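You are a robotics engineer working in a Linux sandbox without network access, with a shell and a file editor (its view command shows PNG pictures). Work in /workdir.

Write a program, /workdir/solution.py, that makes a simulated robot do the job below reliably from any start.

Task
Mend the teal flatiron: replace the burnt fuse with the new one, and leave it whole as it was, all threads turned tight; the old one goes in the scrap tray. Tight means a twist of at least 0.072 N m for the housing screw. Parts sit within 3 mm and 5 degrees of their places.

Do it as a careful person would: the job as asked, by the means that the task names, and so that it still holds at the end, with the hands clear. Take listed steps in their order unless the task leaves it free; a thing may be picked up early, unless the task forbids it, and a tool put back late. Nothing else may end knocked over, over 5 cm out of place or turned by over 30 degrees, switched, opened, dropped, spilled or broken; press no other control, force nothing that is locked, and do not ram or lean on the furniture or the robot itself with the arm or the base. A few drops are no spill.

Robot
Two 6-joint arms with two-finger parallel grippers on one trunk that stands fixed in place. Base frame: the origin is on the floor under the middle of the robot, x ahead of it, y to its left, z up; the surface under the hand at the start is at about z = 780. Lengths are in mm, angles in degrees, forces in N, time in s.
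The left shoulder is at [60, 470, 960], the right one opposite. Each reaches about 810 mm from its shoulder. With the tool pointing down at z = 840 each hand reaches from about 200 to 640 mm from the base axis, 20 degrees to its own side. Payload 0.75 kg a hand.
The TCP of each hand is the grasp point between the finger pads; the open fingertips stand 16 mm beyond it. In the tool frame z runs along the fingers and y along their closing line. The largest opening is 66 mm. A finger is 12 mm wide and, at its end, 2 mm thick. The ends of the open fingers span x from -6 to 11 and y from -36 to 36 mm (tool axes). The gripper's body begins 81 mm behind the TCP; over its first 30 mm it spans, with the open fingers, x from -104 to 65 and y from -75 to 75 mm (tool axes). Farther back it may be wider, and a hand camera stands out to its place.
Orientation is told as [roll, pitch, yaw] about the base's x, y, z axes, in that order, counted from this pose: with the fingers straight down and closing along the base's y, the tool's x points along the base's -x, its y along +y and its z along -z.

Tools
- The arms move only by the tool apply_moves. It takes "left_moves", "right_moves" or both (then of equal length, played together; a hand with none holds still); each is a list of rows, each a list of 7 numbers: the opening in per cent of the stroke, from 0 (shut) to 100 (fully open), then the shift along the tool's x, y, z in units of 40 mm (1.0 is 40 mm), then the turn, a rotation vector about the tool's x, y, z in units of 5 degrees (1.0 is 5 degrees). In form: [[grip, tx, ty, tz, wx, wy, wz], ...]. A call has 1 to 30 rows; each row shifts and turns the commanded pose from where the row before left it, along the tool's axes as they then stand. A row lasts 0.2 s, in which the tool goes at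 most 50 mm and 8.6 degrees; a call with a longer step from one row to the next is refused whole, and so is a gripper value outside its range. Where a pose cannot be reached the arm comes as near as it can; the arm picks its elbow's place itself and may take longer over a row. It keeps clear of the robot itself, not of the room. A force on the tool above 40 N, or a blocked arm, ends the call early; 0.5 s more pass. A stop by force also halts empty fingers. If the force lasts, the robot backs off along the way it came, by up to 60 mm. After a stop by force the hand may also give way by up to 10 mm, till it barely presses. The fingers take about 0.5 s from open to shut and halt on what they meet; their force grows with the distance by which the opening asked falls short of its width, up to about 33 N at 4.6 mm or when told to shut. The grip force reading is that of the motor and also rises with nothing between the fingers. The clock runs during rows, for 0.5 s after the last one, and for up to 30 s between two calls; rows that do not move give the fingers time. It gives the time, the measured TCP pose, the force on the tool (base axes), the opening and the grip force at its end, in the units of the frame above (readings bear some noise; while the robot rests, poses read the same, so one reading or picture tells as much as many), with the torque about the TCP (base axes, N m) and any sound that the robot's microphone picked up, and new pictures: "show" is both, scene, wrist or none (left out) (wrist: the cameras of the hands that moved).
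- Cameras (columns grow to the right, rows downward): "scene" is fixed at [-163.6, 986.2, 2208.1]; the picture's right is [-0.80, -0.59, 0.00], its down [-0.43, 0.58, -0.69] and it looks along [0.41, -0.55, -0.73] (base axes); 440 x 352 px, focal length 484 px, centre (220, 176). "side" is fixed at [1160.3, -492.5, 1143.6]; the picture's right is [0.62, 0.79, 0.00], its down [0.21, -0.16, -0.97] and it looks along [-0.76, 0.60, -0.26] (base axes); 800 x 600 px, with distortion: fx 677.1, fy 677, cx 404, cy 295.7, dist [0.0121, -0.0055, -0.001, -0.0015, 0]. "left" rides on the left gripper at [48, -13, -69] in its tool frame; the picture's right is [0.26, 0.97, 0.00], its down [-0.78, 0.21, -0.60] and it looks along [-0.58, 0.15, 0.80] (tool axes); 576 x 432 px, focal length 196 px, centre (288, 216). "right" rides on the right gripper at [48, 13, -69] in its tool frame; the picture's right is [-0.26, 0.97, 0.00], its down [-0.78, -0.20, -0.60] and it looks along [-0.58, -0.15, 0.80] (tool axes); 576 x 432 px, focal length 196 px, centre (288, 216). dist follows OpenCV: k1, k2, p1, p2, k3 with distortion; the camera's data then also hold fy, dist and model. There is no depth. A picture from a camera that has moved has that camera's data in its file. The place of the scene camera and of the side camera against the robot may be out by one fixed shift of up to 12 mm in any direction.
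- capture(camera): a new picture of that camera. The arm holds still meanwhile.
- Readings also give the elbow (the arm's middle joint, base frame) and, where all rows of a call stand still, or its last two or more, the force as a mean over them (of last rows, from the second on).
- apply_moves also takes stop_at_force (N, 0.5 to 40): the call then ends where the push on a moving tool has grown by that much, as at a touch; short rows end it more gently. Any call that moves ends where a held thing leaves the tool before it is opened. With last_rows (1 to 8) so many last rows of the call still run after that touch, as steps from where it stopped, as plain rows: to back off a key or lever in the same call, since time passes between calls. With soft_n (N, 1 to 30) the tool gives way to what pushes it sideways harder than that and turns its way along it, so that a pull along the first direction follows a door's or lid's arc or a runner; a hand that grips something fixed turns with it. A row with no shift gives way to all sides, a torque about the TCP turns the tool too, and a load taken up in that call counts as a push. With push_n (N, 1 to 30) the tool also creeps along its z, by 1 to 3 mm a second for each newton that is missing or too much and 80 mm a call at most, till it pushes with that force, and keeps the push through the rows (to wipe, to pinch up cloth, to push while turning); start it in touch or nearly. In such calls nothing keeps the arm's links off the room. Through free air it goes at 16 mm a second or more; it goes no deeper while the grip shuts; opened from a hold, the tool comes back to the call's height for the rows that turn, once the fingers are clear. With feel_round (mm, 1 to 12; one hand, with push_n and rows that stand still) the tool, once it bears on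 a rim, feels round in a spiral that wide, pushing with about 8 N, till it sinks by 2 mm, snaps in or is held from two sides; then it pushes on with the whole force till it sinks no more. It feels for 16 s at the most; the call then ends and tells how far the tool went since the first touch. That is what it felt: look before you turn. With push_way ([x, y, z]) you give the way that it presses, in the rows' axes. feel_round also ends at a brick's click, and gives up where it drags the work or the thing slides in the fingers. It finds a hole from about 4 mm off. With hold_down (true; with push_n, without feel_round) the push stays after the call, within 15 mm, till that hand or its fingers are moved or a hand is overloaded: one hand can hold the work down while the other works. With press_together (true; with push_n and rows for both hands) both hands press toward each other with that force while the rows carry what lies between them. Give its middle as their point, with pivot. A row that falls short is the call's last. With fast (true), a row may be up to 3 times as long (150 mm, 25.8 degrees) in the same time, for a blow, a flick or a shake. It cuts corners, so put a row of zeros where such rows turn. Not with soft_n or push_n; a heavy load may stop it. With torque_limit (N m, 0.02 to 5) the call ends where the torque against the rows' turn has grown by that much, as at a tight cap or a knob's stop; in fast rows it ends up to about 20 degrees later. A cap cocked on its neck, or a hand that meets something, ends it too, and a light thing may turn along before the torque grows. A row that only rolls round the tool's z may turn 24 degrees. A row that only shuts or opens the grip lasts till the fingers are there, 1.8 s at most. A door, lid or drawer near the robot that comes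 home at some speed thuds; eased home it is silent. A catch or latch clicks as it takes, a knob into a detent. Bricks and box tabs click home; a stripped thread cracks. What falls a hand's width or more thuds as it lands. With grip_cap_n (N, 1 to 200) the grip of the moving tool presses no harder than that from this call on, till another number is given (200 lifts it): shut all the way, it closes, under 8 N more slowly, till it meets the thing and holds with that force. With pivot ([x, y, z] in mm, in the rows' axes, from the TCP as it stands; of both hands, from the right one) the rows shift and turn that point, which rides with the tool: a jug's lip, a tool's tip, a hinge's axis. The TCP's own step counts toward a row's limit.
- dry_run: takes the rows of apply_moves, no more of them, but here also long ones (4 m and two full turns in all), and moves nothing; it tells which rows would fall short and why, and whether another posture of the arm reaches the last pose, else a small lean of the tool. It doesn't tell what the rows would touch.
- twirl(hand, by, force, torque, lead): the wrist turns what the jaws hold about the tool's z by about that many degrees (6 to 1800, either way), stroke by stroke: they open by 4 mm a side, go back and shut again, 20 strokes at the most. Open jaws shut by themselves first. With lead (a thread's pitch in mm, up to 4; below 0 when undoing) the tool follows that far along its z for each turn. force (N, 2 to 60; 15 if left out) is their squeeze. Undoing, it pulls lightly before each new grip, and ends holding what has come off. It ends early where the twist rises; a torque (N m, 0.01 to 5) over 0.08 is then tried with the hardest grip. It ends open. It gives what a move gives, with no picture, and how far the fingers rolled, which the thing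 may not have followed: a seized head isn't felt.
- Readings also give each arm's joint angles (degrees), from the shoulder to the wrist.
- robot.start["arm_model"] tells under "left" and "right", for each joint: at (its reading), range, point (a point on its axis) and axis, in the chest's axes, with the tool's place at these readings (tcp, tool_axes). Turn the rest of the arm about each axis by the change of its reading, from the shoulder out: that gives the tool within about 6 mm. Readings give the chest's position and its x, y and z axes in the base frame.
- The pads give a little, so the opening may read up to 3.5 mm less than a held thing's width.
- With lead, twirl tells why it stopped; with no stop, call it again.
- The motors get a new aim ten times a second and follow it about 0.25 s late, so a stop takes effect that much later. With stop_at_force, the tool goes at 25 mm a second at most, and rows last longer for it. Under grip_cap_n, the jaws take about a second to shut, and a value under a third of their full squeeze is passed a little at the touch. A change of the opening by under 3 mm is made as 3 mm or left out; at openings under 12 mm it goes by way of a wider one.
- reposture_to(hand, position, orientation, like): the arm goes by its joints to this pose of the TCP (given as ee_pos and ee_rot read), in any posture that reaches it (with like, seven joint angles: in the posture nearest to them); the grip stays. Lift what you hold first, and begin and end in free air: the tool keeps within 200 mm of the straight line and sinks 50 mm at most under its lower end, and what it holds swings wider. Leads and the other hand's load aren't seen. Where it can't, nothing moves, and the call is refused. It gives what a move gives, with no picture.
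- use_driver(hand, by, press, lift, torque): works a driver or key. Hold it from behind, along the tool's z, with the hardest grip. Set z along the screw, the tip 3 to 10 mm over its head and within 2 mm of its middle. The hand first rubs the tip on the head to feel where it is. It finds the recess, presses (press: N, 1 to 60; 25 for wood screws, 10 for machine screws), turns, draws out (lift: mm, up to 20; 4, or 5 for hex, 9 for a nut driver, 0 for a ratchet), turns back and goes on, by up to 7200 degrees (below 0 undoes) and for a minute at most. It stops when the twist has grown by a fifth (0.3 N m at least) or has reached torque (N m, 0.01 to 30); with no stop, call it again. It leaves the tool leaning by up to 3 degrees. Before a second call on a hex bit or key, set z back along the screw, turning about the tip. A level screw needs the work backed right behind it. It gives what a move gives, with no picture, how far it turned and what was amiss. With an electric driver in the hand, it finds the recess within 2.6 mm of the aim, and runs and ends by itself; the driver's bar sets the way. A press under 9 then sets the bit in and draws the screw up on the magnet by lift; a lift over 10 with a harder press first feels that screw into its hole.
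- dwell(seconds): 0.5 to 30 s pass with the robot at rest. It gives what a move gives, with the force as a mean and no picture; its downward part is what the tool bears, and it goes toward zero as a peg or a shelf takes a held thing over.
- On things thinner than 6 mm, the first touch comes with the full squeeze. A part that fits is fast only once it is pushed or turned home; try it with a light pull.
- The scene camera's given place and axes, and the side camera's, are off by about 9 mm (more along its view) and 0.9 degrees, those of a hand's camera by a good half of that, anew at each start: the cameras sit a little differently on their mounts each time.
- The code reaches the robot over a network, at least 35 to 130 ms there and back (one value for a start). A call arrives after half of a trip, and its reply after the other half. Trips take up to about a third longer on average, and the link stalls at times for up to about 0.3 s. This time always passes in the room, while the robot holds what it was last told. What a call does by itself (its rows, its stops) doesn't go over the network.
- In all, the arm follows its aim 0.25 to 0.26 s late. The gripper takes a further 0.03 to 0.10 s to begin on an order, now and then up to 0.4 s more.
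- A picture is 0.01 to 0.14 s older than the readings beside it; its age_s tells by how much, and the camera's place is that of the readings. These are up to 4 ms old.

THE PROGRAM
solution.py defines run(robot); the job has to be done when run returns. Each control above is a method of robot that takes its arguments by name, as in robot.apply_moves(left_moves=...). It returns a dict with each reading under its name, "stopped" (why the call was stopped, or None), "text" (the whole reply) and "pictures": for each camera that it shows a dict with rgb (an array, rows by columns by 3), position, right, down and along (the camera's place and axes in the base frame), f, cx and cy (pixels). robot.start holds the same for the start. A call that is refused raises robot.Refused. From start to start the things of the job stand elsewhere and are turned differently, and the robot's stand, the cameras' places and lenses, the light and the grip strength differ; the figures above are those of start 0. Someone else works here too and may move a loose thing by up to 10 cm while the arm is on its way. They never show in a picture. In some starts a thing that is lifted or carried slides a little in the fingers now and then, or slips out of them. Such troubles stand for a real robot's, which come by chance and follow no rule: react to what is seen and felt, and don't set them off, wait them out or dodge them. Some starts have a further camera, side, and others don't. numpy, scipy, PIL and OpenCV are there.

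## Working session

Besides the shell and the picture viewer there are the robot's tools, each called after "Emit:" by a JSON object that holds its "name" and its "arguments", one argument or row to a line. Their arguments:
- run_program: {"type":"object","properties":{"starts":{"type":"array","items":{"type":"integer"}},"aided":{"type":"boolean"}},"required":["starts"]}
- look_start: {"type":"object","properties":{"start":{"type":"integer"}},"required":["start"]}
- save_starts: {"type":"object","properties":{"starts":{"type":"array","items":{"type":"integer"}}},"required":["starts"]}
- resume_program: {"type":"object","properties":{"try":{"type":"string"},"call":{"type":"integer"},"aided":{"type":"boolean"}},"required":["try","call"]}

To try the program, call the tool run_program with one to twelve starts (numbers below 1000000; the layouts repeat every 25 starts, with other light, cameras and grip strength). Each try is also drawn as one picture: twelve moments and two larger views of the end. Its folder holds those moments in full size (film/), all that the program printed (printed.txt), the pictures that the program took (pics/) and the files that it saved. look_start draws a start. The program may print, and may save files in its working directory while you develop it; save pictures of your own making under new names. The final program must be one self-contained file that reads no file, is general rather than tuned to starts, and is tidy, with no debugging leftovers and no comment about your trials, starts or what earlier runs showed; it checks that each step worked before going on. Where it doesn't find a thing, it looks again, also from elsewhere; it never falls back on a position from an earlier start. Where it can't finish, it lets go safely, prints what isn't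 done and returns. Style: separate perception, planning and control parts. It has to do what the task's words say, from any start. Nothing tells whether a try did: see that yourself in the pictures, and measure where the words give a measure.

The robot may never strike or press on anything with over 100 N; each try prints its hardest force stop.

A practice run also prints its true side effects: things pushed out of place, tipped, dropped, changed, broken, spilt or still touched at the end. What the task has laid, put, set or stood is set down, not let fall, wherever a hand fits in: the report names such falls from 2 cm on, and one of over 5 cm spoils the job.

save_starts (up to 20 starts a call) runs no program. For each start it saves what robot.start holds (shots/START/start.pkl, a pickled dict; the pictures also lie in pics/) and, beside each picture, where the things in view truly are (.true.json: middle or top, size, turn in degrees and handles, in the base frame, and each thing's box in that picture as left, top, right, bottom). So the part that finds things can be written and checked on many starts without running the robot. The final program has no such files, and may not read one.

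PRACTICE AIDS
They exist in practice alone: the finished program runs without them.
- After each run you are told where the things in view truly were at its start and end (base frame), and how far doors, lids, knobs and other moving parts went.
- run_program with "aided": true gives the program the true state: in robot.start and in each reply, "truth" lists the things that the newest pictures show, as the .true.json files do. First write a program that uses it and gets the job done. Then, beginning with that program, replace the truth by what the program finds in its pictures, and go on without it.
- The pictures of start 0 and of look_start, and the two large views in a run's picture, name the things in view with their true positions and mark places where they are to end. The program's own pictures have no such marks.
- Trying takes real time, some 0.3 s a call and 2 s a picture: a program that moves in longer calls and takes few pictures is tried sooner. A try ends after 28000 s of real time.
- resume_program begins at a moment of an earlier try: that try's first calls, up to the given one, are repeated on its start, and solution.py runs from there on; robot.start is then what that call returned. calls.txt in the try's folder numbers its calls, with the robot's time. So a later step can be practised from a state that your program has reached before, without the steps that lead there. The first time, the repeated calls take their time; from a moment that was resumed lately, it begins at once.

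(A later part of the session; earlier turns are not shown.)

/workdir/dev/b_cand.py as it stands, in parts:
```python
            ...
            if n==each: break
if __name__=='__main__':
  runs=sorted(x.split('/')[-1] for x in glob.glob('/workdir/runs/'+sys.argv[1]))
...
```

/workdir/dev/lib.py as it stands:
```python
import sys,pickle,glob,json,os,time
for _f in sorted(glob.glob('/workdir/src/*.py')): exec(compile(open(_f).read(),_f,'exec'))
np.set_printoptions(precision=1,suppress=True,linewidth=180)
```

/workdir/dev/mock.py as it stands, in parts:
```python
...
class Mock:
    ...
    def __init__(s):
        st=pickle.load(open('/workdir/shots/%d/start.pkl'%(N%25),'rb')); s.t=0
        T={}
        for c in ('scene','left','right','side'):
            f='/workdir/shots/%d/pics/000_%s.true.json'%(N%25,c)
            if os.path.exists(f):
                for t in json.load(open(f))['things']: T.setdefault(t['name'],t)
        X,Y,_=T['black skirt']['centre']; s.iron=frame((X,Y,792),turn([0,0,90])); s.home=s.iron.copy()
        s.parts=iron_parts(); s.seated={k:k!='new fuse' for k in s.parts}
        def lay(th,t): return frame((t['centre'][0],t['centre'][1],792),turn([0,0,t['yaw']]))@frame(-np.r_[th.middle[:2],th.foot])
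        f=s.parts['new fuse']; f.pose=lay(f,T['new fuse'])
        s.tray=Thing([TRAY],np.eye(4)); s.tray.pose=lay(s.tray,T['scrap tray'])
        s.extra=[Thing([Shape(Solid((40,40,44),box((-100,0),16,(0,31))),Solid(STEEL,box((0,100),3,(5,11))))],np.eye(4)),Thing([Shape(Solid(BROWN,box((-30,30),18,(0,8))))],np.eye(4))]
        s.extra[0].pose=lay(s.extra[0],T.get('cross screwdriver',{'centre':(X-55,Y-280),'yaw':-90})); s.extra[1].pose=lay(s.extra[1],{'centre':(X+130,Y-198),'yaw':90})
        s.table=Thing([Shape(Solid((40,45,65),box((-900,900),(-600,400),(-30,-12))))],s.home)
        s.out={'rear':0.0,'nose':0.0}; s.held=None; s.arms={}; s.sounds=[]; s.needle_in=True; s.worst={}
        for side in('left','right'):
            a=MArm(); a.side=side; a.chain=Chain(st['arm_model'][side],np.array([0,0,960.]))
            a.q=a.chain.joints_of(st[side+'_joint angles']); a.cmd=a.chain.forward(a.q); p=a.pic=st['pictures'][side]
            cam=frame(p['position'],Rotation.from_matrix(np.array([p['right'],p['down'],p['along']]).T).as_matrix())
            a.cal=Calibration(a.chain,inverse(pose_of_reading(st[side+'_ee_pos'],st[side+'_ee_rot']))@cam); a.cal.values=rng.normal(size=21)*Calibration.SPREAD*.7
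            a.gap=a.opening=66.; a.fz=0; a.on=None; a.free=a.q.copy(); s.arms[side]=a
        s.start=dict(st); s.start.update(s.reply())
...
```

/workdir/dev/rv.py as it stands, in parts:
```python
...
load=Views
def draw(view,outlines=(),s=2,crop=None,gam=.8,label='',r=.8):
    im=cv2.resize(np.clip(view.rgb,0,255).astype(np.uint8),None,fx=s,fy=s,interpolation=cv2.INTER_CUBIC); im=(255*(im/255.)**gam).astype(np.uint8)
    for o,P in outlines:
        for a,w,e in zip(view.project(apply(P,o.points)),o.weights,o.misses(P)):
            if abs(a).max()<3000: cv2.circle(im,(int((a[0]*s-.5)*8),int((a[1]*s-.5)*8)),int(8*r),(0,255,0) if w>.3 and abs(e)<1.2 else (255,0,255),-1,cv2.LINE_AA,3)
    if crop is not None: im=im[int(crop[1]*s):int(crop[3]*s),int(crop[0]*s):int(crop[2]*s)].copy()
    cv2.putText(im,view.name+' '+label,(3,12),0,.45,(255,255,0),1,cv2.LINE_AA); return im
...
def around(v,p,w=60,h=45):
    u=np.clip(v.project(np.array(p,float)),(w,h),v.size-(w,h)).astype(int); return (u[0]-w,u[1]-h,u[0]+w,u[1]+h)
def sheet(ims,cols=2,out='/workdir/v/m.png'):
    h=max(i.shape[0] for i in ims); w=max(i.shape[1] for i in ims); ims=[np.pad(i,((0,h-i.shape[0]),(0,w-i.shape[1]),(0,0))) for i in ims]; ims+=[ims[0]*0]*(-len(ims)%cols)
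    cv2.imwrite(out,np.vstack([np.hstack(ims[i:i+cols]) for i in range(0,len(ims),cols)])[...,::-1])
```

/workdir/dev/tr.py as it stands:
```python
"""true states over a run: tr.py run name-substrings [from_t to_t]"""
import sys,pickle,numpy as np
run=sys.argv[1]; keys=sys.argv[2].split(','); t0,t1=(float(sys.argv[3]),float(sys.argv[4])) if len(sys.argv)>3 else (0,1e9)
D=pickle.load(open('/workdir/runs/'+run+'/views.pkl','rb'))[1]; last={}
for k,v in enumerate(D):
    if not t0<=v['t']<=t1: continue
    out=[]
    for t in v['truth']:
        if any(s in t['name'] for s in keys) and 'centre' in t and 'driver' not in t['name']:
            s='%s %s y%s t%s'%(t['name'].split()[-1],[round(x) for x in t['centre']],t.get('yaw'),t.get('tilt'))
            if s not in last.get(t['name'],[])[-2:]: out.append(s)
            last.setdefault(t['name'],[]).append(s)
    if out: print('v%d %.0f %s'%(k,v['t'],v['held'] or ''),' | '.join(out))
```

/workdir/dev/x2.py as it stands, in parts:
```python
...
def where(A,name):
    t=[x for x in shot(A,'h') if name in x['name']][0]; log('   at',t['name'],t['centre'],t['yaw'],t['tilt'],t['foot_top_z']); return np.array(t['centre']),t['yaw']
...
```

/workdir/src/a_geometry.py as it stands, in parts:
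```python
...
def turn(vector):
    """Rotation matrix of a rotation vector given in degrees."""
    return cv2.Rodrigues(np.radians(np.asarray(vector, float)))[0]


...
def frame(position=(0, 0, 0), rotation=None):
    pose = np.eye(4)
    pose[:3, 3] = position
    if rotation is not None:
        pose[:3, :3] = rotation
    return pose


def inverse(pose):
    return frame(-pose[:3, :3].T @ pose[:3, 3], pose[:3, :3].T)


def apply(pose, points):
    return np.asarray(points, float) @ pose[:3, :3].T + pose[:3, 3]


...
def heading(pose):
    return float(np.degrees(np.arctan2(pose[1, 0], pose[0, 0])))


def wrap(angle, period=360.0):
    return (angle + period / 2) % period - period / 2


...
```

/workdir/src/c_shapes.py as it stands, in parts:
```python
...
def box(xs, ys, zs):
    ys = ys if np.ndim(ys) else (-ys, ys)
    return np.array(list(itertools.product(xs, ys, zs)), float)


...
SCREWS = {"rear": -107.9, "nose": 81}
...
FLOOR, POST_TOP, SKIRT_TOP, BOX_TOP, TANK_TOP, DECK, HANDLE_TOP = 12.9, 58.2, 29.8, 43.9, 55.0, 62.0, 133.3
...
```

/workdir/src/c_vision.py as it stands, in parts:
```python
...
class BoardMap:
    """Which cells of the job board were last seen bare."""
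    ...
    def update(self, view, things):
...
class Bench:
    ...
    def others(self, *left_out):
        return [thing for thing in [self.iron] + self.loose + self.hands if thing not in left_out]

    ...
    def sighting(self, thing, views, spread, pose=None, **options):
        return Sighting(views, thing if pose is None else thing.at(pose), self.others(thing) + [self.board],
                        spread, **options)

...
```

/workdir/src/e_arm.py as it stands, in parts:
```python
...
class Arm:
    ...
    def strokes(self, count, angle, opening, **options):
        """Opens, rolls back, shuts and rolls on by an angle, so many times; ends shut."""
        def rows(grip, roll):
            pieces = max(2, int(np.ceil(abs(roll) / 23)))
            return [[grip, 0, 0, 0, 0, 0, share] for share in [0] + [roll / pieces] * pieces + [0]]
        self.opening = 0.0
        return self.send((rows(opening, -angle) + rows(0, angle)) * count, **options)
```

View /workdir/runs/057_start110/film/09_1497s.png

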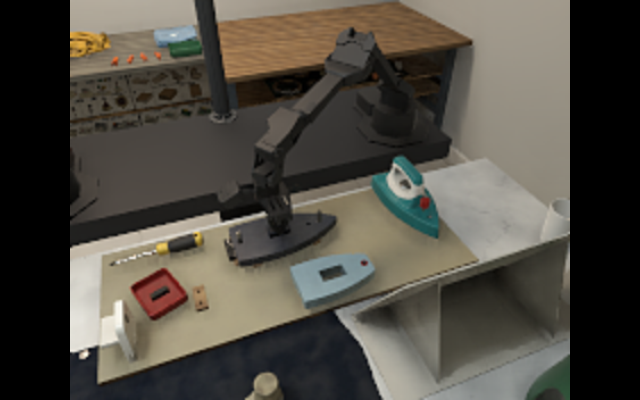

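```bash
cd /workdir; awk '$1>1545 && $1<1690' runs/057_start112/log.txt | grep -E 'VIEW|sink|weigh|sight|settle' | cut -c1-190 | head -60; for n in 100 104; do grep -A32 '== put the housing on' runs/057_start$n/log.txt | tail -16 | grep -E 'VIEW|sink|weigh|sight|settle' | cut -c1-190; done
```

```text
1546.7  934  <sink [0.29,True] [380.1 108.7 850.8] e[ 1.  -1.   0.3  0.5  0.2 -0.1] F[-1.1  1.1 10. ] tz 0.049 gap 33.0 
1553.1  940  VIEW 126 left 
1553.1  940  sight iron q0.88 n414 d [ 0.3 -0.3 -0.6  0.3  0.4  0.2] sd [0.1 0.1 0.2 0.2 0.2 0.1]
1561.6  943      VIEW 127 left 
1561.6  943      sight housing q0.87 n180 d [ 0.4  0.2  0.2  0.  -0.   0.1] sd [0.4 0.1 0.3 0.2 0.3 0.2]
1564.2  946     VIEW 128 left 
1564.2  946     sight housing q0.91 n144 d [ 0.3 -0.2  0.6 -0.1  0.2  0.1] sd [0.3 0.1 0.3 0.2 0.2 0.2]
1564.2  946     <settle [538.1 462.5 899.8] e[ 0.3 -0.1 -0.1  0.1 -0.5  0. ] F[0.7 0.  1.7] tz 0.010 gap 45.0 
1567.6  949     <sink [0.55,False] [538.9 462.4 882.5] e[ 1.2 -0.2  0.6  0.1 -0.2 -0.1] F[ 1.6 -0.7  1.3] tz 0.010 gap 45.0 
1568.6  950     <settle [537.5 462.6 882.1] e[-0.2 -0.   0.1  0.2  0.2 -0.1] F[-0.2  0.1  0.7] tz 0.010 gap 45.0 
1581.5  956  VIEW 129 left housing [406, 130, 932] y90.0 t0| screw [407, 211, 907] y-160.0 t0| needle [406, 185, 898] y-123.0 t0
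1581.5  956  sight housing q0.89 n128 d [-0.2 -1.   0.  -0.5  0.3 -0. ] sd [0.3 0.2 0.2 0.1 0.2 0.2]
1581.5  956 <weigh_up [ 0.6 -0.  -0.2 -0.3 -0.5  0. ] F[ 1.6 -1.9 -2.1] 
1581.5  956 sight iron q0.00 n0 d [0. 0. 0. 0. 0. 0.] sd [1.5 1.5 0.5 0.2 0.2 1. ]
1589.3  963  <settle [411.5 110.2 955.9] e[-0.3 -1.3 -1.2 -0.3 -0.4  0.3] F[ 3.4 -3.7 -1.7] tz -0.009 gap 29.5 
1598.7  972  <sink [4.59,True] [412.3 111.  914.7] e[ 0.6 -0.5  4.6  0.4  0.2  0. ] F[-2.2  3.7  5.2] tz 0.047 gap 29.5 
1601.6  974  VIEW 130 left housing [404, 134, 918] y90.0 t3| screw [403, 217, 899] y-158.0 t3| needle [394, 182, 916] y-129.0 t37| soleplate [404, 122, 822] y90.0 t0
1601.6  974  sight housing q0.88 n125 d [-0.1  1.9  0.8  2.2 -0.1  0.1] sd [0.6 0.2 0.2 0.2 0.3 0.2]
1601.6  974 <weigh_up [-0.  -0.2 -0.   0.1  2.2 -0.1] F[-0.5 -0.3 -5.7] 
1601.6  974 sight iron q0.00 n0 d [0. 0. 0. 0. 0. 0.] sd [1.5 1.5 0.5 0.2 0.2 1. ]
1603.9  976  <settle [412.2 111.7 956.1] e[ 0.2  0.2 -1.  -0.2 -0.1 -0.1] F[ 4.5 -6.1 -2.5] tz -0.032 gap 29.5 
1612.3  984  <sink [7.51,True] [412.4 110.1 917.6] e[ 0.5 -1.3  7.5 -0.4 -0.4 -0.2] F[-3.3  2.8  5.8] tz 0.012 gap 29.5 
1614.9  986  VIEW 131 left housing [404, 132, 916] y90.0 t1| screw [403, 213, 893] y-158.0 t1| needle [394, 180, 912] y-127.0 t36
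1614.9  986  sight housing q0.86 n128 d [-0.   0.7 -0.3 -0.2  0.1  0. ] sd [0.3 0.2 0.2 0.1 0.2 0.2]
1614.9  986 <weigh_up [-0.8  0.   0.2 -0.1 -0.2 -0. ] F[-0.1 -0.3 -4.8] 
1614.9  986 sight iron q0.00 n0 d [0. 0. 0. 0. 0. 0.] sd [1.5 1.5 0.5 0.2 0.2 1. ]
1622.6  993  <settle [413.2 109.7 956.4] e[ 1.9 -1.4 -0.9 -0.2 -0.4  0.1] F[ 4.2 -4.4 -2.5] tz 0.019 gap 29.5 
1631.2 1001  <sink [7.29,True] [411.5 112.  917.5] e[0.1 0.9 7.3 0.2 0.  0. ] F[-0.1  2.6 11.4] tz 0.067 gap 29.5 
1633.8 1003  VIEW 132 left housing [403, 131, 916] y90.0 t1| screw [402, 212, 893] y-160.0 t1| needle [393, 179, 912] y-128.0 t35
1633.8 1003  sight housing q0.86 n129 d [-0.1 -1.2 -0.  -0.5  0.1  0. ] sd [0.4 0.2 0.2 0.2 0.3 0.2]
1633.8 1003 <weigh_up [ 0.8  0.  -0.2 -0.1 -0.5 -0. ] F[ 0.1  0.  -5.1] 
1633.8 1003 sight iron q0.00 n0 d [0. 0. 0. 0. 0. 0.] sd [1.5 1.5 0.5 0.2 0.2 1. ]
1637.3 1006  <settle [412.1 110.6 956.4] e[ 0.1  0.2 -0.7  0.2 -0.2 -0. ] F[ 1.1 -1.2 -3.9] tz -0.010 gap 29.5 
1645.7 1014  <sink [7.48,True] [412.5 111.8 917.6] e[ 0.6  1.4  7.5  0.6  0.5 -0. ] F[-2.9  2.9  7.7] tz -0.012 gap 29.5 
1648.3 1016  VIEW 133 left housing [403, 132, 917] y90.0 t0| screw [403, 212, 893] y-160.0 t0| needle [394, 179, 912] y-127.0 t35
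1648.3 1016  sight housing q0.87 n126 d [ 0.  -0.7 -0.3 -0.9  0.  -0. ] sd [0.4 0.2 0.2 0.2 0.3 0.2]
1648.3 1016 <weigh_up [ 0.   0.  -0.  -0.  -0.9  0. ] F[-0.4  1.2 -6.3] 
1648.3 1016 sight iron q0.00 n0 d [0. 0. 0. 0. 0. 0.] sd [1.5 1.5 0.5 0.2 0.2 1. ]
1651.9 1019  <settle [412.7 112.5 955.6] e[ 0.1 -0.  -1.5  0.  -0.2  0.1] F[ 0.7 -0.2 -4.5] tz -0.040 gap 29.5 
1661.3 1028  <sink [5.53,True] [413.  113.2 915.6] e[ 0.4  0.7  5.5 -0.1 -0.2 -0.1] F[0.1 2.6 8.8] tz 0.081 gap 29.5 
1663.9 1030  VIEW 134 left housing [403, 132, 917] y90.0 t1| screw [404, 214, 893] y-162.0 t1| needle [393, 180, 913] y-128.0 t35| soleplate [405, 121, 822] y90.0 t0
1663.9 1030  sight housing q0.86 n130 d [-0.1 -0.1  0.  -0.3  0.1 -0.2] sd [0.3 0.2 0.2 0.1 0.2 0.2]
1663.9 1030 <weigh_up [-0.1 -0.1 -0.1 -0.1 -0.3  0.2] F[-0.2  0.2 -5.3] 
1663.9 1030 sight iron q0.00 n0 d [0. 0. 0. 0. 0. 0.] sd [1.5 1.5 0.5 0.2 0.2 1. ]
1668.5 1034  <settle [410.7 111.2 957. ] e[ 0.3  0.1  0.  -0.1 -0.2  0.2] F[ 3.8 -3.3 -3.3] tz -0.000 gap 29.5 
1680.0 1045  <sink [2.41,True] [411.  111.4 912.4] e[ 0.5  0.3  2.4  0.3 -0.3 -0.1] F[ 0.   3.8 12.1] tz -0.040 gap 29.5 
1686.6 1051  VIEW 135 left screw [405, 216, 857] y-165.0 t36| needle [393, 178, 873] y-128.0 t36| soleplate [405, 119, 822] y90.0 t0
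1686.6 1051  sight iron q0.84 n199 d [-1.1  1.2  0.  -0.2  0.1  0.1] sd [0.3 0.1 0.3 0.1 0.2 0.2]
1627.4  991  VIEW 127 left housing [456, 33, 923] y89.0 t2| screw [457, 115, 902] y15.0 t2| needle [457, 88, 891] y-93.0 t2
1627.4  991  sight housing q0.85 n163 d [-0.2  0.2 -0.9  0.9 -0.2  0.3] sd [0.4 0.1 0.2 0.1 0.2 0.2]
1627.4  991 <weigh_up [ 0.6 -0.3  1.2  0.2  0.9 -0.3] F[ 4.1 -1.9 -0.3] 
1627.4  991 sight iron q0.00 n0 d [0. 0. 0. 0. 0. 0.] sd [1.5 1.5 0.5 0.2 0.2 1. ]
1633.0  996  <settle [458.1  13.3 958.8] e[-0.2 -0.  -1.4 -0.  -0.   0.1] F[ 6.7 -5.7 -2.1] tz 0.014 gap 29.4 
1642.4 1005  <sink [0.32,True] [458.3  13.5 913.6] e[0.  0.1 0.3 0.4 0.3 0.1] F[-4.8  4.   7.9] tz -0.091 gap 29.4 
1649.5 1011  VIEW 128 left screw [458, 114, 855] y30.0 t0| needle [458, 87, 843] y-92.0 t0
1649.5 1011  sight iron q0.92 n188 d [ 0.   1.5 -0.  -0.1  0.2  0. ] sd [0.5 0.1 0.3 0.1 0.3 0.2]
1847.0 1222  VIEW 151 left housing [401, 42, 928] y90.0 t2| screw [400, 124, 906] y28.0 t2| needle [401, 98, 896] y-168.0 t2
1847.0 1222  sight housing q0.81 n160 d [ 0.   2.1  0.3  0.4 -0.4  0.1] sd [0.4 0.1 0.2 0.1 0.2 0.2]
1847.0 1222 <weigh_up [-1.8 -0.3 -0.2  0.4  0.4 -0.1] F[ 1.  -2.5 -1.8] 
1847.0 1222 sight iron q0.00 n0 d [0. 0. 0. 0. 0. 0.] sd [1.5 1.5 0.5 0.2 0.2 1. ]
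1854.4 1229  <settle [403.6  17.2 952.2] e[-0.6  1.2 -6.3  0.5  0.5  0.2] F[-5.8  6.9 -5.2] tz 0.001 gap 29.7 
1862.2 1237  <sink [0.50,True] [404.7  16.4 912. ] e[ 0.5  0.3  0.5  0.4  0.2 -0.1] F[ 2.9 -1.5 13.7] tz 0.011 gap 29.7 
1868.5 1243  VIEW 152 left screw [405, 121, 855] y40.0 t0| needle [405, 94, 843] y-168.0 t0
1868.5 1243  sight iron q0.91 n196 d [ 0.2 -0.1  0.3 -0.2  0.2 -0.1] sd [0.4 0.1 0.3 0.1 0.3 0.2]
```

```bash
cd /workdir; cat > /tmp/a.py <<'E'
exec(open('/workdir/dev/rv.py').read())
np.set_printoptions(precision=1,suppress=True)
C={'black skirt':(0,0,26),'pale blue tank':(-15,0,42.5),'teal housing':(-1,0,82),'grey soleplate':(-15,0,30)}
for run,ks in (('100',range(117,129)),('104',range(141,153)),('110',range(114,127)),('112',range(119,131))):
    V=load('057_start'+run)
    for k in ks:
        d=V.D[k]; nxt=V.D[k+1]; out=[]
        for t in d['truth']:
            if t['name'] in C:
                nm=t['name'].split()[-1]; P=next((p for n,sh,p in nxt['loose'] if n==nm),None)
                if d['held']==nm: 
                    v=V[k]; th=next(x for x in v.bench.loose if x.name==nm); P=v.bench.sighting(th,[v],(3,3,3,3,3,3)).pose; tag='*'
                elif P is None: P=nxt['iron'][1]; tag=''
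                else: continue
                out.append('%s%s %s y%.1f'%(tag,nm,(np.array(t['centre'])-apply(P,C[t['name']])),wrap(t['yaw']-heading(P))))
        if out: print(run,k,d['side'],d['held'],' | '.join(out))
E
python3 /tmp/a.py
```

```text
100 117 left None soleplate [ 0.6 -1.   3.4] y-0.6
100 118 left None soleplate [ 0.6 -1.   3.4] y-0.6
100 119 left skirt *skirt [-0.9 -1.1  4.3] y-0.6 | soleplate [ 0.6 -1.   3.4] y-0.6
100 120 left None skirt [ 0.3 -1.5  4.2] y-0.6 | soleplate [-0.9 -1.5  4.2] y-0.6
100 121 left None skirt [ 0.3 -1.5  4.2] y-0.6 | soleplate [-0.9 -1.5  4.2] y-0.6
100 122 left None skirt [ 0.3 -1.5  4.2] y-0.6 | soleplate [-0.9 -1.5  4.2] y-0.6
100 123 left tank skirt [ 0.3 -1.5  4.2] y-0.6 | *tank [-0.1 -0.5  4.2] y0.1 | soleplate [-0.9 -1.5  4.2] y-0.6
100 124 left None skirt [ 0.2 -0.1  4. ] y-0.4 | tank [ 0.3 -0.1  4.6] y-0.4 | soleplate [-0.7 -0.1  4.1] y-0.4
100 125 left None skirt [ 0.2 -0.1  4. ] y-0.4 | tank [ 0.3 -0.1  4.6] y-0.4 | soleplate [-0.7 -0.1  4.1] y-0.4
100 126 left None skirt [ 0.2 -0.1  4. ] y-0.4 | tank [ 0.3 -0.1  4.6] y-0.4 | soleplate [-0.7 -0.1  4.1] y-0.4
100 127 left housing skirt [ 0.2 -0.1  4. ] y-0.4 | tank [ 0.3 -0.1  4.6] y-0.4 | *housing [-0.5 -1.2  3.8] y-0.8 | soleplate [-0.7 -0.1  4.1] y-0.4
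100 128 left None skirt [ 0.2 -1.6  3.6] y-0.4 | tank [ 0.3 -1.6  4.1] y-0.4 | housing [-0.  -1.6  3.6] y-0.4 | soleplate [-0.7 -1.6  3.6] y-0.4
104 141 left None soleplate [1.4 3.1 3.6] y-0.2
104 142 left skirt *skirt [-0.   1.2  4.5] y-0.2 | soleplate [1.4 3.1 3.6] y-0.2
104 143 left skirt *skirt [1.  1.8 4.5] y-0.2 | soleplate [1.4 3.1 3.6] y-0.2
104 144 left None skirt [0.9 2.  3.9] y-0.2 | soleplate [0.9 2.  3.9] y-0.2
104 145 left None skirt [0.9 2.  3.9] y-0.2 | soleplate [0.9 2.  3.9] y-0.2
104 146 left None skirt [0.9 2.  3.9] y-0.2 | soleplate [0.9 2.  3.9] y-0.2
104 147 left tank skirt [0.9 2.  3.9] y-0.2 | *tank [0.9 2.8 3.9] y-0.2 | soleplate [0.9 2.  3.9] y-0.2
104 148 left None skirt [1.2 2.  3.8] y-0.2 | tank [1.1 2.9 4.3] y-0.2 | soleplate [1.1 2.  3.8] y-0.2
104 149 left None skirt [1.2 2.  3.8] y-0.2 | tank [1.1 2.9 4.3] y-0.2 | soleplate [1.1 2.  3.8] y-0.2
104 150 left None skirt [1.2 2.  3.8] y-0.2 | tank [1.1 2.9 4.3] y-0.2 | soleplate [1.1 2.  3.8] y-0.2
104 151 left housing skirt [1.2 2.  3.8] y-0.2 | tank [1.1 2.9 4.3] y-0.2 | *housing [0.2 0.6 3.9] y-0.2 | soleplate [1.1 2.  3.8] y-0.2
104 152 left None skirt [1.1 2.1 3.3] y-0.0 | tank [1.  3.1 3.8] y-0.0 | housing [0.9 0.9 3.3] y-0.0 | soleplate [1.  2.1 3.3] y-0.0
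110 114 left None soleplate [6.  2.4 3.5] y0.5
110 115 left None soleplate [6.  2.4 3.5] y0.5
110 116 left skirt *skirt [5.9 2.7 4.3] y0.1 | soleplate [6.  2.4 3.5] y0.5
110 117 left None skirt [6.4 2.7 3.4] y-0.1 | soleplate [5.4 2.7 3.4] y-0.1
110 118 left None skirt [6.4 2.7 3.4] y-0.1 | soleplate [5.4 2.7 3.4] y-0.1
110 119 left None skirt [6.4 2.7 3.4] y-0.1 | soleplate [5.4 2.7 3.4] y-0.1
110 120 left tank skirt [6.4 2.7 3.4] y-0.1 | *tank [6.  3.  3.6] y0.7 | soleplate [5.4 2.7 3.4] y-0.1
110 121 left None skirt [6.4 3.5 3.3] y-0.2 | tank [6.2 3.6 3.8] y0.8 | soleplate [5.3 3.5 3.3] y-0.2
110 122 left None skirt [6.4 3.5 3.3] y-0.2 | tank [6.2 3.6 3.8] y0.8 | soleplate [5.3 3.5 3.3] y-0.2
110 123 left None skirt [6.4 3.5 3.3] y-0.2 | tank [6.2 3.6 3.8] y0.8 | soleplate [5.3 3.5 3.3] y-0.2
110 124 left housing skirt [6.4 3.5 3.3] y-0.2 | *housing [5.4 2.6 3.1] y0.6 | soleplate [5.3 3.5 3.3] y-0.2
110 125 left housing skirt [4.4 4.5 3.3] y-0.2 | *housing [5.3 2.3 3.2] y-0.2 | soleplate [4.3 4.5 3.3] y-0.2
110 126 left None skirt [6.4 1.9 2.9] y0.6 | housing [5.3 1.7 2.9] y0.6 | soleplate [5.3 2.9 2.9] y0.6
112 119 left None soleplate [-5.4  0.9  3.7] y0.0
112 120 left None soleplate [-5.4  0.9  3.7] y0.0
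112 121 left skirt *skirt [-6.3 -0.1  5.4] y-0.1 | soleplate [-5.4  0.9  3.7] y0.0
112 122 left None skirt [-5.7 -0.1  4.6] y0.0 | soleplate [-5.7  0.9  4.6] y0.0
112 123 left None skirt [-5.7 -0.1  4.6] y0.0 | soleplate [-5.7  0.9  4.6] y0.0
112 124 left None skirt [-5.7 -0.1  4.6] y0.0 | soleplate [-5.7  0.9  4.6] y0.0
112 125 left tank skirt [-5.7 -0.1  4.6] y0.0 | *tank [-5.8  1.   4.7] y-0.2 | soleplate [-5.7  0.9  4.6] y0.0
112 126 left None skirt [-4.9  0.1  4.6] y-0.1 | tank [-5.1  1.2  5.2] y-0.1 | soleplate [-6.   1.2  4.7] y-0.1
112 127 left None skirt [-4.9  0.1  4.6] y-0.1 | tank [-5.1  1.2  5.2] y-0.1 | soleplate [-6.   1.2  4.7] y-0.1
112 128 left None skirt [-4.9  0.1  4.6] y-0.1 | tank [-5.1  1.2  5.2] y-0.1 | soleplate [-6.   1.2  4.7] y-0.1
112 129 left housing skirt [-4.9  0.1  4.6] y-0.1 | tank [-5.1  1.2  5.2] y-0.1 | *housing [-6.   1.1  4.3] y0.1 | soleplate [-6.   1.2  4.7] y-0.1
112 130 left housing skirt [-5.9  5.1  4.6] y-0.1 | tank [-6.1  5.2  5.2] y-0.1 | *housing [-6.   0.3  3.7] y-0.3 | soleplate [-7.   5.2  4.7] y-0.1
```

```bash
cd /workdir; python3 dev/tr.py 057_start100 'housing screw,soleplate' 2440 3020 | grep -v 'iron sol' | cut -c1-150 | head -50; awk '$1>2450 && $1<2620' runs/057_start100/log.txt | grep -vE 'TEXT|PROBE|torque grew|resync|<grip|VIEW' | cut -c1-170 | head -50
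```

```text
v180 2440  screw [454, 120, 850] y7.0 t0 | soleplate [456, 25, 822] y91.0 t0
v181 2465  screw [461, -66, 856] y164.0 t63 | soleplate [456, 24, 822] y91.0 t0
v183 2484  screw [455, 120, 850] y7.0 t0 | soleplate [456, 25, 822] y91.0 t0
v188 2527  screw [460, -71, 856] y-156.0 t50 | screw [455, 121, 850] y7.0 t0
v194 2584  screw [458, -70, 855] y71.0 t19 | screw [454, 121, 850] y7.0 t0
v195 2597  screw [458, -70, 855] y-31.0 t17
v196 2615  screw [457, -68, 855] y-124.0 t0 | screw [455, 121, 850] y7.0 t0 | soleplate [456, 26, 822] y91.0 t0
v197 2628  screw [457, -70, 855] y122.0 t0 | screw [455, 119, 850] y7.0 t0 | soleplate [456, 24, 822] y90.0 t0
v198 2643  screw [456, -71, 854] y9.0 t0 | screw [455, 118, 850] y7.0 t0 | soleplate [456, 23, 822] y90.0 t0
v199 2656  screw [457, -71, 854] y-101.0 t0 | screw [456, 118, 850] y7.0 t0 | soleplate [456, 22, 822] y90.0 t0
v200 2673  screw [457, -72, 854] y146.0 t0 | screw [456, 117, 850] y7.0 t0 | soleplate [457, 21, 822] y90.0 t0
v201 2690  screw [456, -73, 854] y36.0 t0 | screw [457, 116, 850] y6.0 t0 | soleplate [457, 20, 822] y90.0 t0
v202 2705  screw [456, -73, 854] y-76.0 t0
v203 2722  screw [456, -73, 853] y175.0 t0
v204 2738  screw [456, -75, 853] y69.0 t0 | screw [457, 114, 850] y6.0 t0 | soleplate [457, 19, 822] y89.0 t0
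v205 2757  screw [456, -75, 853] y-38.0 t0 | soleplate [457, 19, 822] y90.0 t0
v206 2770  screw [455, -75, 853] y-158.0 t0 | screw [454, 114, 850] y7.0 t0 | soleplate [454, 18, 822] y90.0 t0
v207 2793  screw [453, -75, 852] y91.0 t0
v208 2818  screw [453, -76, 851] y88.0 t0 | screw [453, 113, 850] y7.0 t0 | soleplate [453, 18, 822] y90.0 t0
v209 2834  screw [454, -76, 851] y-22.0 t0 | screw [454, 113, 850] y7.0 t0
v210 2850  screw [453, -76, 851] y-136.0 t0 | screw [453, 113, 850] y7.0 t0
v211 2866  screw [453, -76, 851] y100.0 t0 | screw [454, 113, 850] y7.0 t0
v212 2880  screw [453, -76, 850] y-29.0 t0
v213 2912  screw [453, -76, 850] y-74.0 t0 | screw [453, 113, 850] y7.0 t0
v214 2926  screw [453, -76, 850] y-71.0 t0
v215 2940  screw [454, -76, 850] y-71.0 t0 | screw [454, 113, 850] y7.0 t0 | soleplate [454, 17, 822] y90.0 t0
v216 2955  screw [455, -76, 850] y-74.0 t0 | soleplate [455, 18, 822] y90.0 t0
v217 2973  screw [453, -76, 850] y-70.0 t0
v218 2994  screw [453, -76, 850] y-71.0 t0 | screw [453, 113, 850] y7.0 t0 | soleplate [453, 17, 822] y90.0 t0
v219 3008  screw [456, 113, 850] y7.0 t0 | soleplate [456, 18, 822] y90.0 t0
2450.6 1488 <stands_out (4.5,) False turned -1.40 
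2452.0 1489 <back_off [454.3 126.3 893.5]  F[-0.4 -0.6 -1.7] tz 0.012 gap 13.9 
2452.0 1489 == turn the rear screw tight wall 3942
2452.0 1489 >stand_over rear
2452.0 1489  <stance stance(right rear lean 16 to 180 sw 22.5) 
2458.3 1491   <travel left [ 309.7  491.9 1079.5] e[-0.3 -1.6 -0.5 -0.  -0.1  0.3] F[ 0.4  0.3 -1.4] tz 0.010 gap 13.9 
2464.7 1493   <travel right [461.1 -73.6 908.5] e[ 0.8 -1.2 -3.3 -0.2 -0.  -0.1] F[ 1.8  1.8 -0.5] tz -0.022 gap 21.8 
2464.7 1494   sight iron q0.84 n153 d [-1.3 -0.7 -0.5 -0.3  0.3 -0.2] sd [0.2 0.2 0.3 0.2 0.2 0.2]
2464.7 1494  <locate iron [455.7  32.2 854.6] [455.1  39.6 787.8] y91.6 t0.4 
2468.3 1498  sight iron q0.90 n125 d [ 0.3  0.2 -0.3 -0.1  0.3 -0. ] sd [0.2 0.2 0.2 0.1 0.1 0.2]
2468.3 1498  head [5.6 6.8] in tool [ 7.5  7.5 22. ]
2468.3 1498 >turn_screw stance(right rear lean 16 to 180 sw 22.5) -0.70
2474.9 1504   <settle [464.6 -65.9 876.7] e[ 0.1  0.2  1.8  0.  -0.   0.1] F[0.7 1.2 0.9] tz -0.016 gap 15.8 
2479.2 1508   <sink [4.11,True] [465.3 -65.5 870.8] e[ 0.8  0.6  4.1 -0.  -0.2  0.4] F[-4.  -6.8  9.9] tz -0.310 gap 16.5 
2480.6 1509   <back_off [464.  -67.  893.7]  F[ 0.5  0.  -2.5] tz 0.006 gap 15.8 
2480.6 1509   ** Mishap the fingers do not get round the rear screw
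2480.6 1509 == turn the rear screw tight wall 3963
2480.6 1509 >stand_over rear
2480.6 1509  <stance stance(right rear lean 16 to 180 sw 22.5) 
2483.7 1511   <travel right [463.6 -66.9 910.1] e[-1.  -0.8 -1.7 -0.2  0.1 -0. ] F[ 0.5  1.6 -0.3] tz 0.019 gap 21.8 
2483.7 1512   sight iron q0.26 n178 d [-4.4 -5.8  0.3 -0.1 -0.   5. ] sd [0.3 0.4 0.6 0.2 0.2 0.4]
2483.7 1512   seek iron False
2483.7 1512   >search iron [461.5  39.1 854.8]
2492.3 1514    <travel right [ 459.8 -116.2 1020.9] e[ 1.3  0.4  0.7  0.1 -0.3  0.1] F[ 1.4  0.6 -0.1] tz -0.017 gap 65.7 
2492.3 1515    cands ['0.41 [455.  35.]', '0.34 [465.   5.]', '0.32 [475.  25.]', '0.31 [505.  -5.]']
2496.6 1517    <travel right [ 384.   -56.4 1057.4] e[ 0.1 -0.2  2.5  0.4 -0.5 -0.2] F[1.6 2.9 1.3] tz 0.008 gap 65.7 
2496.6 1518    seek iron True [457.1  33.  853.9] y91.0
2496.6 1518   ** Mishap the iron was not where it had been
2496.6 1518 == turn the rear screw tight wall 3975
2496.6 1518 >stand_over rear
2496.6 1518  <stance stance(right rear lean 16 to 180 sw 22.5) 
2505.2 1520   <travel right [460.3 -73.1 909. ] e[ 1.2 -0.8 -1.6 -0.2 -0.5 -0.2] F[ 1.4  0.9 -0.5] tz 0.012 gap 21.8 
2505.2 1521   sight iron q0.86 n163 d [-1.6  0.2 -0.3 -0.2  0.3  0.5] sd [0.2 0.2 0.3 0.1 0.2 0.2]
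2505.2 1521  <locate iron [455.5  33.1 854.8] [455.   40.7 788.1] y91.6 t0.3 
2508.8 1525  sight iron q0.88 n117 d [ 0.5 -0.2 -0.2 -0.1  0.1 -0.1] sd [0.2 0.2 0.3 0.1 0.2 0.2]
2508.8 1525  head [5.9 6.2] in tool [ 4.5  5.7 23.5]
2508.8 1525 >turn_screw stance(right rear lean 16 to 180 sw 22.5) -0.70
2513.3 1529   <settle [465.1 -66.1 874.8] e[ 0.4  0.  -2.1 -0.1  0.2 -0.2] F[ 2.5  2.2 -1.8] tz 0.034 gap 15.8 
2517.5 1533   <sink [2.77,True] [465.5 -66.6 869.6] e[ 0.8 -0.5  2.8 -0.3  0.3  0.4] F[-1.1 -3.5  3.5] tz -0.122 gap 15.8 
2517.5 1533  <ready [465.5 -66.6 869.6] e[ 0.8 -0.5  2.8 -0.3  0.3  0.4] F[-1.1 -3.5  3.5] tz -0.122 gap 15.8 
2525.2 1534  <strokes [3,45.00,13.50] [466.5 -68.3 866.5]  F[-0.7 -4.3  2. ] tz -0.022 gap 5.6 
2527.1 1536  sight iron q0.11 n102 d [-1.7  0.7  0.5  0.2 -0.3  1. ] sd [0.3 0.9 0.7 0.3 0.2 0.6]
2527.1 1536  head None in tool None
2528.7 1537  <back_off [464.  -66.4 890.5]  F[ 1.9  1.  -1.9] tz 0.037 gap 13.5 
2528.7 1537  ** Mishap the rear screw is not where it was
2528.7 1537 == turn the rear screw tight wall 4007
2528.7 1537 >stand_over rear
2528.7 1537  <stance stance(right rear lean 16 to 180 sw 22.5) 
2531.8 1539   <travel right [465.  -66.3 910.6] e[ 0.3 -0.2 -1.3 -0.2 -0.1  0.2] F[2.5 2.5 1.9] tz -0.002 gap 21.4 
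2531.8 1540   sight iron q0.29 n167 d [-6.1 -5.8 -1.6 -0.   0.7  4.6] sd [0.3 0.3 0.5 0.3 0.2 0.4]
```

```bash
cd /workdir; cat > /tmp/a.py <<'E'
exec(open('/workdir/dev/rv.py').read())
ims=[]
for run,ks,end in (('100',(181,182,188,194),'rear'),('110',(127,128,129,135),'nose'),('112',(136,137,140,143),'nose')):
    V=load('057_start'+run)
    for k in ks:
        v=V[k]; p=apply(V[ks[0]].bench.iron.pose,(SCREWS[end],0,DECK))
        ims.append(draw(v,s=5,crop=around(v,p,36,30)))
sheet(ims,4)
E
python3 /tmp/a.py
```

```text
(no output)
```

View /workdir/v/m.png

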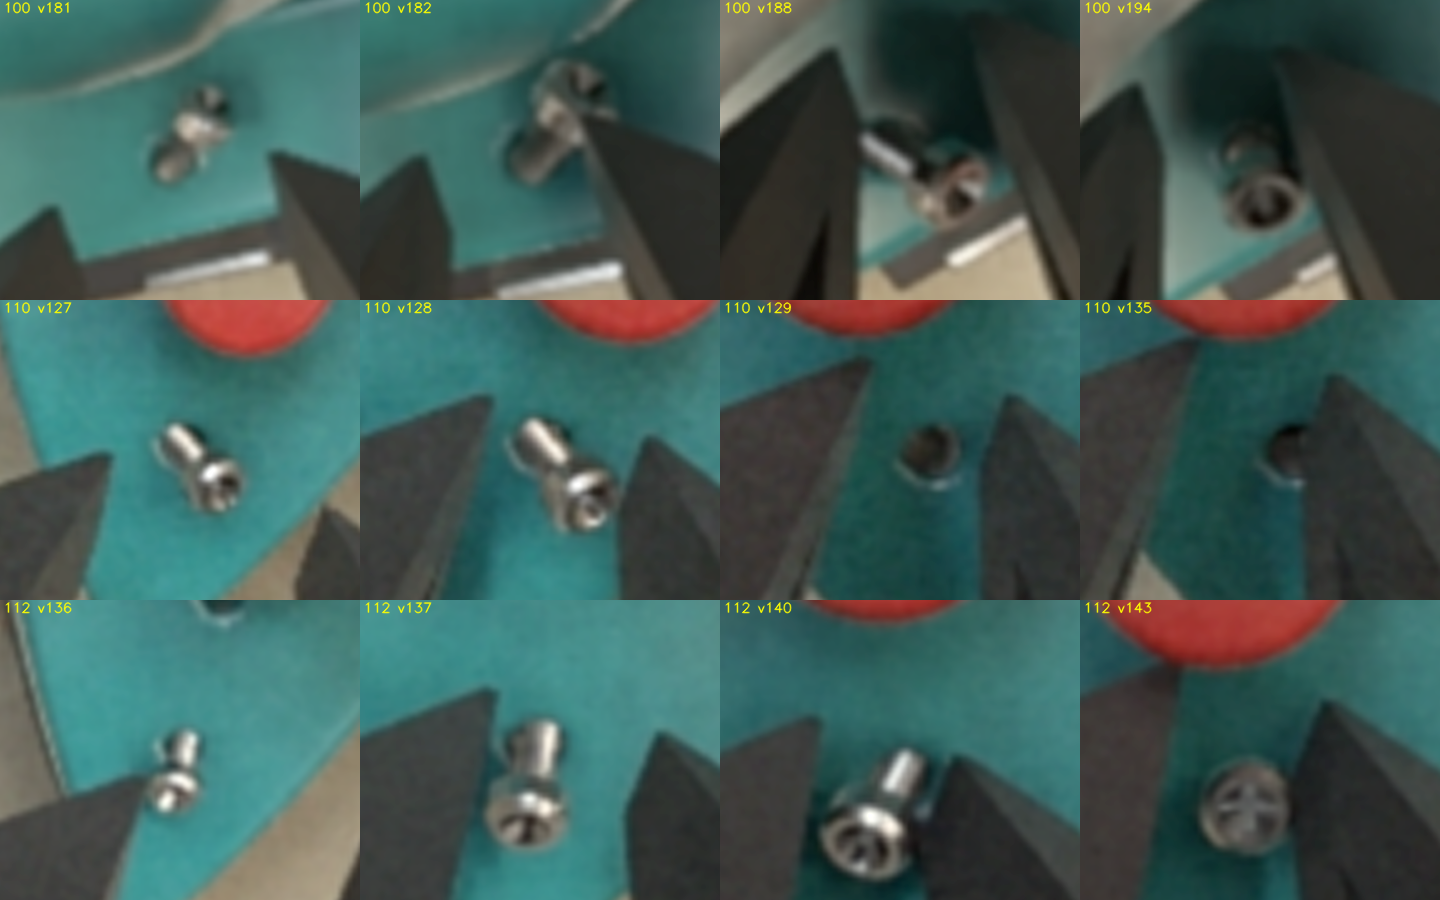

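```bash
cd /workdir
for n in 101 103 108 102 105; do echo "=== $n"; grep -E '==|\*\*|<parking|<carry' runs/057_start$n/log.txt | cut -c1-150 | tail -22; done
```

```text
=== 101
1253.1  775 <parking move(grip(left lean 20 w 29.5 hd -0) -> [351.7 251.2 757.4] y-90.0 t0.0) (cpu 3.0)
1297.8  806 == take the tank off wall 2529
1297.8  806 <parking move(grip(left lean 8 w 32.5 hd -0) -> [465.  142.8 757.1] y120.0 t0.0) 
1305.4  809 <parking move(grip(left lean 8 w 32.5 hd -0) -> [465.  142.8 757.1] y120.0 t0.0) 
1339.0  836 == take the skirt off wall 2556
1339.0  836 <parking move(grip(left lean 14 w 27.3 hd -0) -> [561.7 241.9 780.7] y-90.0 t0.0) 
1343.8  839 <parking None 
1368.8  852 ** Mishap no room for the skirt
1368.8  852 == take the skirt off wall 2571
1368.8  852 <parking None 
1394.2  865 ** Mishap no room for the skirt
1394.2  865 == take the skirt off wall 2584
1394.2  865 <parking None 
1420.0  878 ** Mishap no room for the skirt
1420.0  878 == take the skirt off wall 2596
1420.0  878 <parking None 
1445.4  891 ** Mishap no room for the skirt
1445.4  891 == take the skirt off wall 2609
1445.4  891 <parking None 
1470.9  904 ** Mishap no room for the skirt
1470.9  904 ** Stuck no room for the skirt
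1476.2  906 == end wall 2623
=== 103
1572.5  997 <parking move(grip(left lean 8 w 29.5 hd -0) -> [567.8 424.1 759.9] y-178.8 t0.0) 
1615.0 1028 == take the tank off wall 3001
1615.0 1028 <parking move(grip(left lean 0 w 32.5 hd -0) -> [618.8 216.7 759.6] y61.2 t0.0) 
1621.8 1031  <parking move(grip(left lean 0 w 32.5 hd -0) -> [463.1 331.9 759.6] y1.2 t0.0) 
1621.8 1031 <parking move(grip(left lean 0 w 32.5 hd -0) -> [463.1 331.9 759.6] y1.2 t0.0) (cpu 4.4)
1663.3 1061 == take the skirt off wall 3038
1663.3 1061 <parking None 
1694.0 1074 ** Mishap no room for the skirt
1694.0 1074 == take the skirt off wall 3054
1694.0 1074 <parking None 
1722.8 1087 ** Mishap no room for the skirt
1722.8 1087 == take the skirt off wall 3068
1722.8 1087 <parking None 
1751.5 1100 ** Mishap no room for the skirt
1751.5 1100 == take the skirt off wall 3084
1751.5 1100 <parking None 
1780.0 1113 ** Mishap no room for the skirt
1780.0 1113 == take the skirt off wall 3099
1780.0 1113 <parking None 
1808.7 1126 ** Mishap no room for the skirt
1808.7 1126 ** Stuck no room for the skirt
1814.0 1128 == end wall 3115
=== 108
1652.0  855 == take the tank off wall 3294
1652.0  855  <parking move(grip(left lean 0 w 32.5 hd -0) -> [646.5 323.3 758.4] y90.6 t0.0) 
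1652.0  855 <parking move(grip(left lean 0 w 32.5 hd -0) -> [646.5 323.3 758.4] y90.6 t0.0) (cpu 4.6)
1660.3  858  <parking move(grip(left lean 0 w 32.5 hd -0) -> [638.8 266.5 758.4] y30.6 t0.0) 
1660.3  858 <parking move(grip(left lean 0 w 32.5 hd -0) -> [638.8 266.5 758.4] y30.6 t0.0) (cpu 5.2)
1702.0  887 == take the skirt off wall 3341
1702.0  887 <parking None 
1731.5  900 ** Mishap no room for the skirt
1731.5  900 == take the skirt off wall 3359
1731.5  900 <parking None 
1759.0  913 ** Mishap no room for the skirt
1759.0  913 == take the skirt off wall 3375
1759.0  913 <parking None 
1786.6  926 ** Mishap no room for the skirt
1786.6  926 == take the skirt off wall 3389
1786.6  926 <parking None 
1814.3  939 ** Mishap no room for the skirt
1814.3  939 == take the skirt off wall 3404
1814.3  939 <parking None 
1842.0  952 ** Mishap no room for the skirt
1842.0  952 ** Stuck no room for the skirt
1848.2  954 == end wall 3420
=== 102
   0.0    0 == find the iron, the new fuse and the scrap tray wall 0
  73.7   32 ** Stuck the iron is nowhere to be seen
  81.7   34 == end wall 92
=== 105
 264.5  134 == take the heel rest off wall 358
 267.9  137 == free the needle wall 362
 312.4  170 == undo the nose screw wall 466
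 790.3  485 == undo the rear screw wall 1456
1067.1  588 == take the housing off wall 2098
1067.1  588 <parking move(grip(left lean 0 w 29.5 hd -0) -> [368.7 451.2 758.3] y29.9 t0.0) (cpu 5.8)
1067.1  588  ** Mishap no clear way for the left hand
1067.1  588 == take the housing off wall 2105
1067.1  588 <parking move(grip(left lean 0 w 29.5 hd -0) -> [368.7 451.2 758.3] y29.9 t0.0) (cpu 6.0)
1067.1  588  ** Mishap no clear way for the left hand
1067.1  588 == take the housing off wall 2112
1067.1  588 <parking move(grip(left lean 0 w 29.5 hd -0) -> [368.7 451.2 758.3] y29.9 t0.0) (cpu 6.5)
1067.1  588  ** Mishap no clear way for the left hand
1067.1  588 == take the housing off wall 2119
1067.1  588 <parking move(grip(left lean 0 w 29.5 hd -0) -> [368.7 451.2 758.3] y29.9 t0.0) (cpu 6.0)
1067.1  588  ** Mishap no clear way for the left hand
1067.1  588 == take the housing off wall 2126
1067.1  588 <parking move(grip(left lean 0 w 29.5 hd -0) -> [368.7 451.2 758.3] y29.9 t0.0) (cpu 6.3)
1067.1  588  ** Mishap no clear way for the left hand
1067.1  588 ** Stuck no clear way for the left hand
1067.1  588  ** Mishap no clear way for the left hand
1067.1  588 == end wall 2135
```

```bash
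cd /workdir; cat > dev/chart.py <<'E'
"""board map of a run up to a view: chart(run,k)"""
exec(open('/workdir/dev/rv.py').read())
def chart(run,upto=None,first=0):
    V=load(run); upto=len(V)-1 if upto is None else upto; M=None
    for k in range(first,upto+1):
        v=V[k]
        if not v.d['values'].any(): continue
        if M is None: M=BoardMap(v.bench.board)
        M.board=v.bench.board; M.update(v,v.bench.others())
    return V,v,M
def drawchart(v,M,label='',extra=()):
    s=5; im=np.where(M.bare[...,None],np.uint8([200,190,160]),np.uint8([70,70,70])); im=np.kron(im,np.ones((s,s,1),np.uint8)); im=np.ascontiguousarray(im.transpose(1,0,2))
    B=inverse(M.board.pose); o=M.cells[0,0]
    def poly(P,c):
        P=apply(B,P)[:,:2]; P=P[ConvexHull(P).vertices]; cv2.polylines(im,[((P-o[:2])/M.CELL*s+s/2).astype(np.int32)],True,c,1,cv2.LINE_AA)
    for t in v.bench.others()+list(extra): poly(apply(t.pose,t.corners),(255,0,0))
    seen={}
    for d in V_.D:
        for t in d['truth']:
            if t['name'] in('cross screwdriver',): seen[t['name']]=t
    for t in seen.values(): poly(apply(frame(t['centre'],turn([0,0,t['yaw']])),box((-102,102),17,(0,1))),(0,0,255))
    im=im[::-1].copy(); cv2.putText(im,label,(3,12),0,.5,(255,255,0),1); return im
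if __name__=='__main__':
    ims=[]
    for a in sys.argv[1:]:
        run,_,k=a.partition(':'); V_,v,M=chart(run,int(k) if k else None); ims.append(drawchart(v,M,a))
    sheet(ims,2)
E
python3 dev/chart.py 057_start101 057_start103 057_start108 057_start100:103 057_start110:103 057_start112:98
```

```text
(no output)
```

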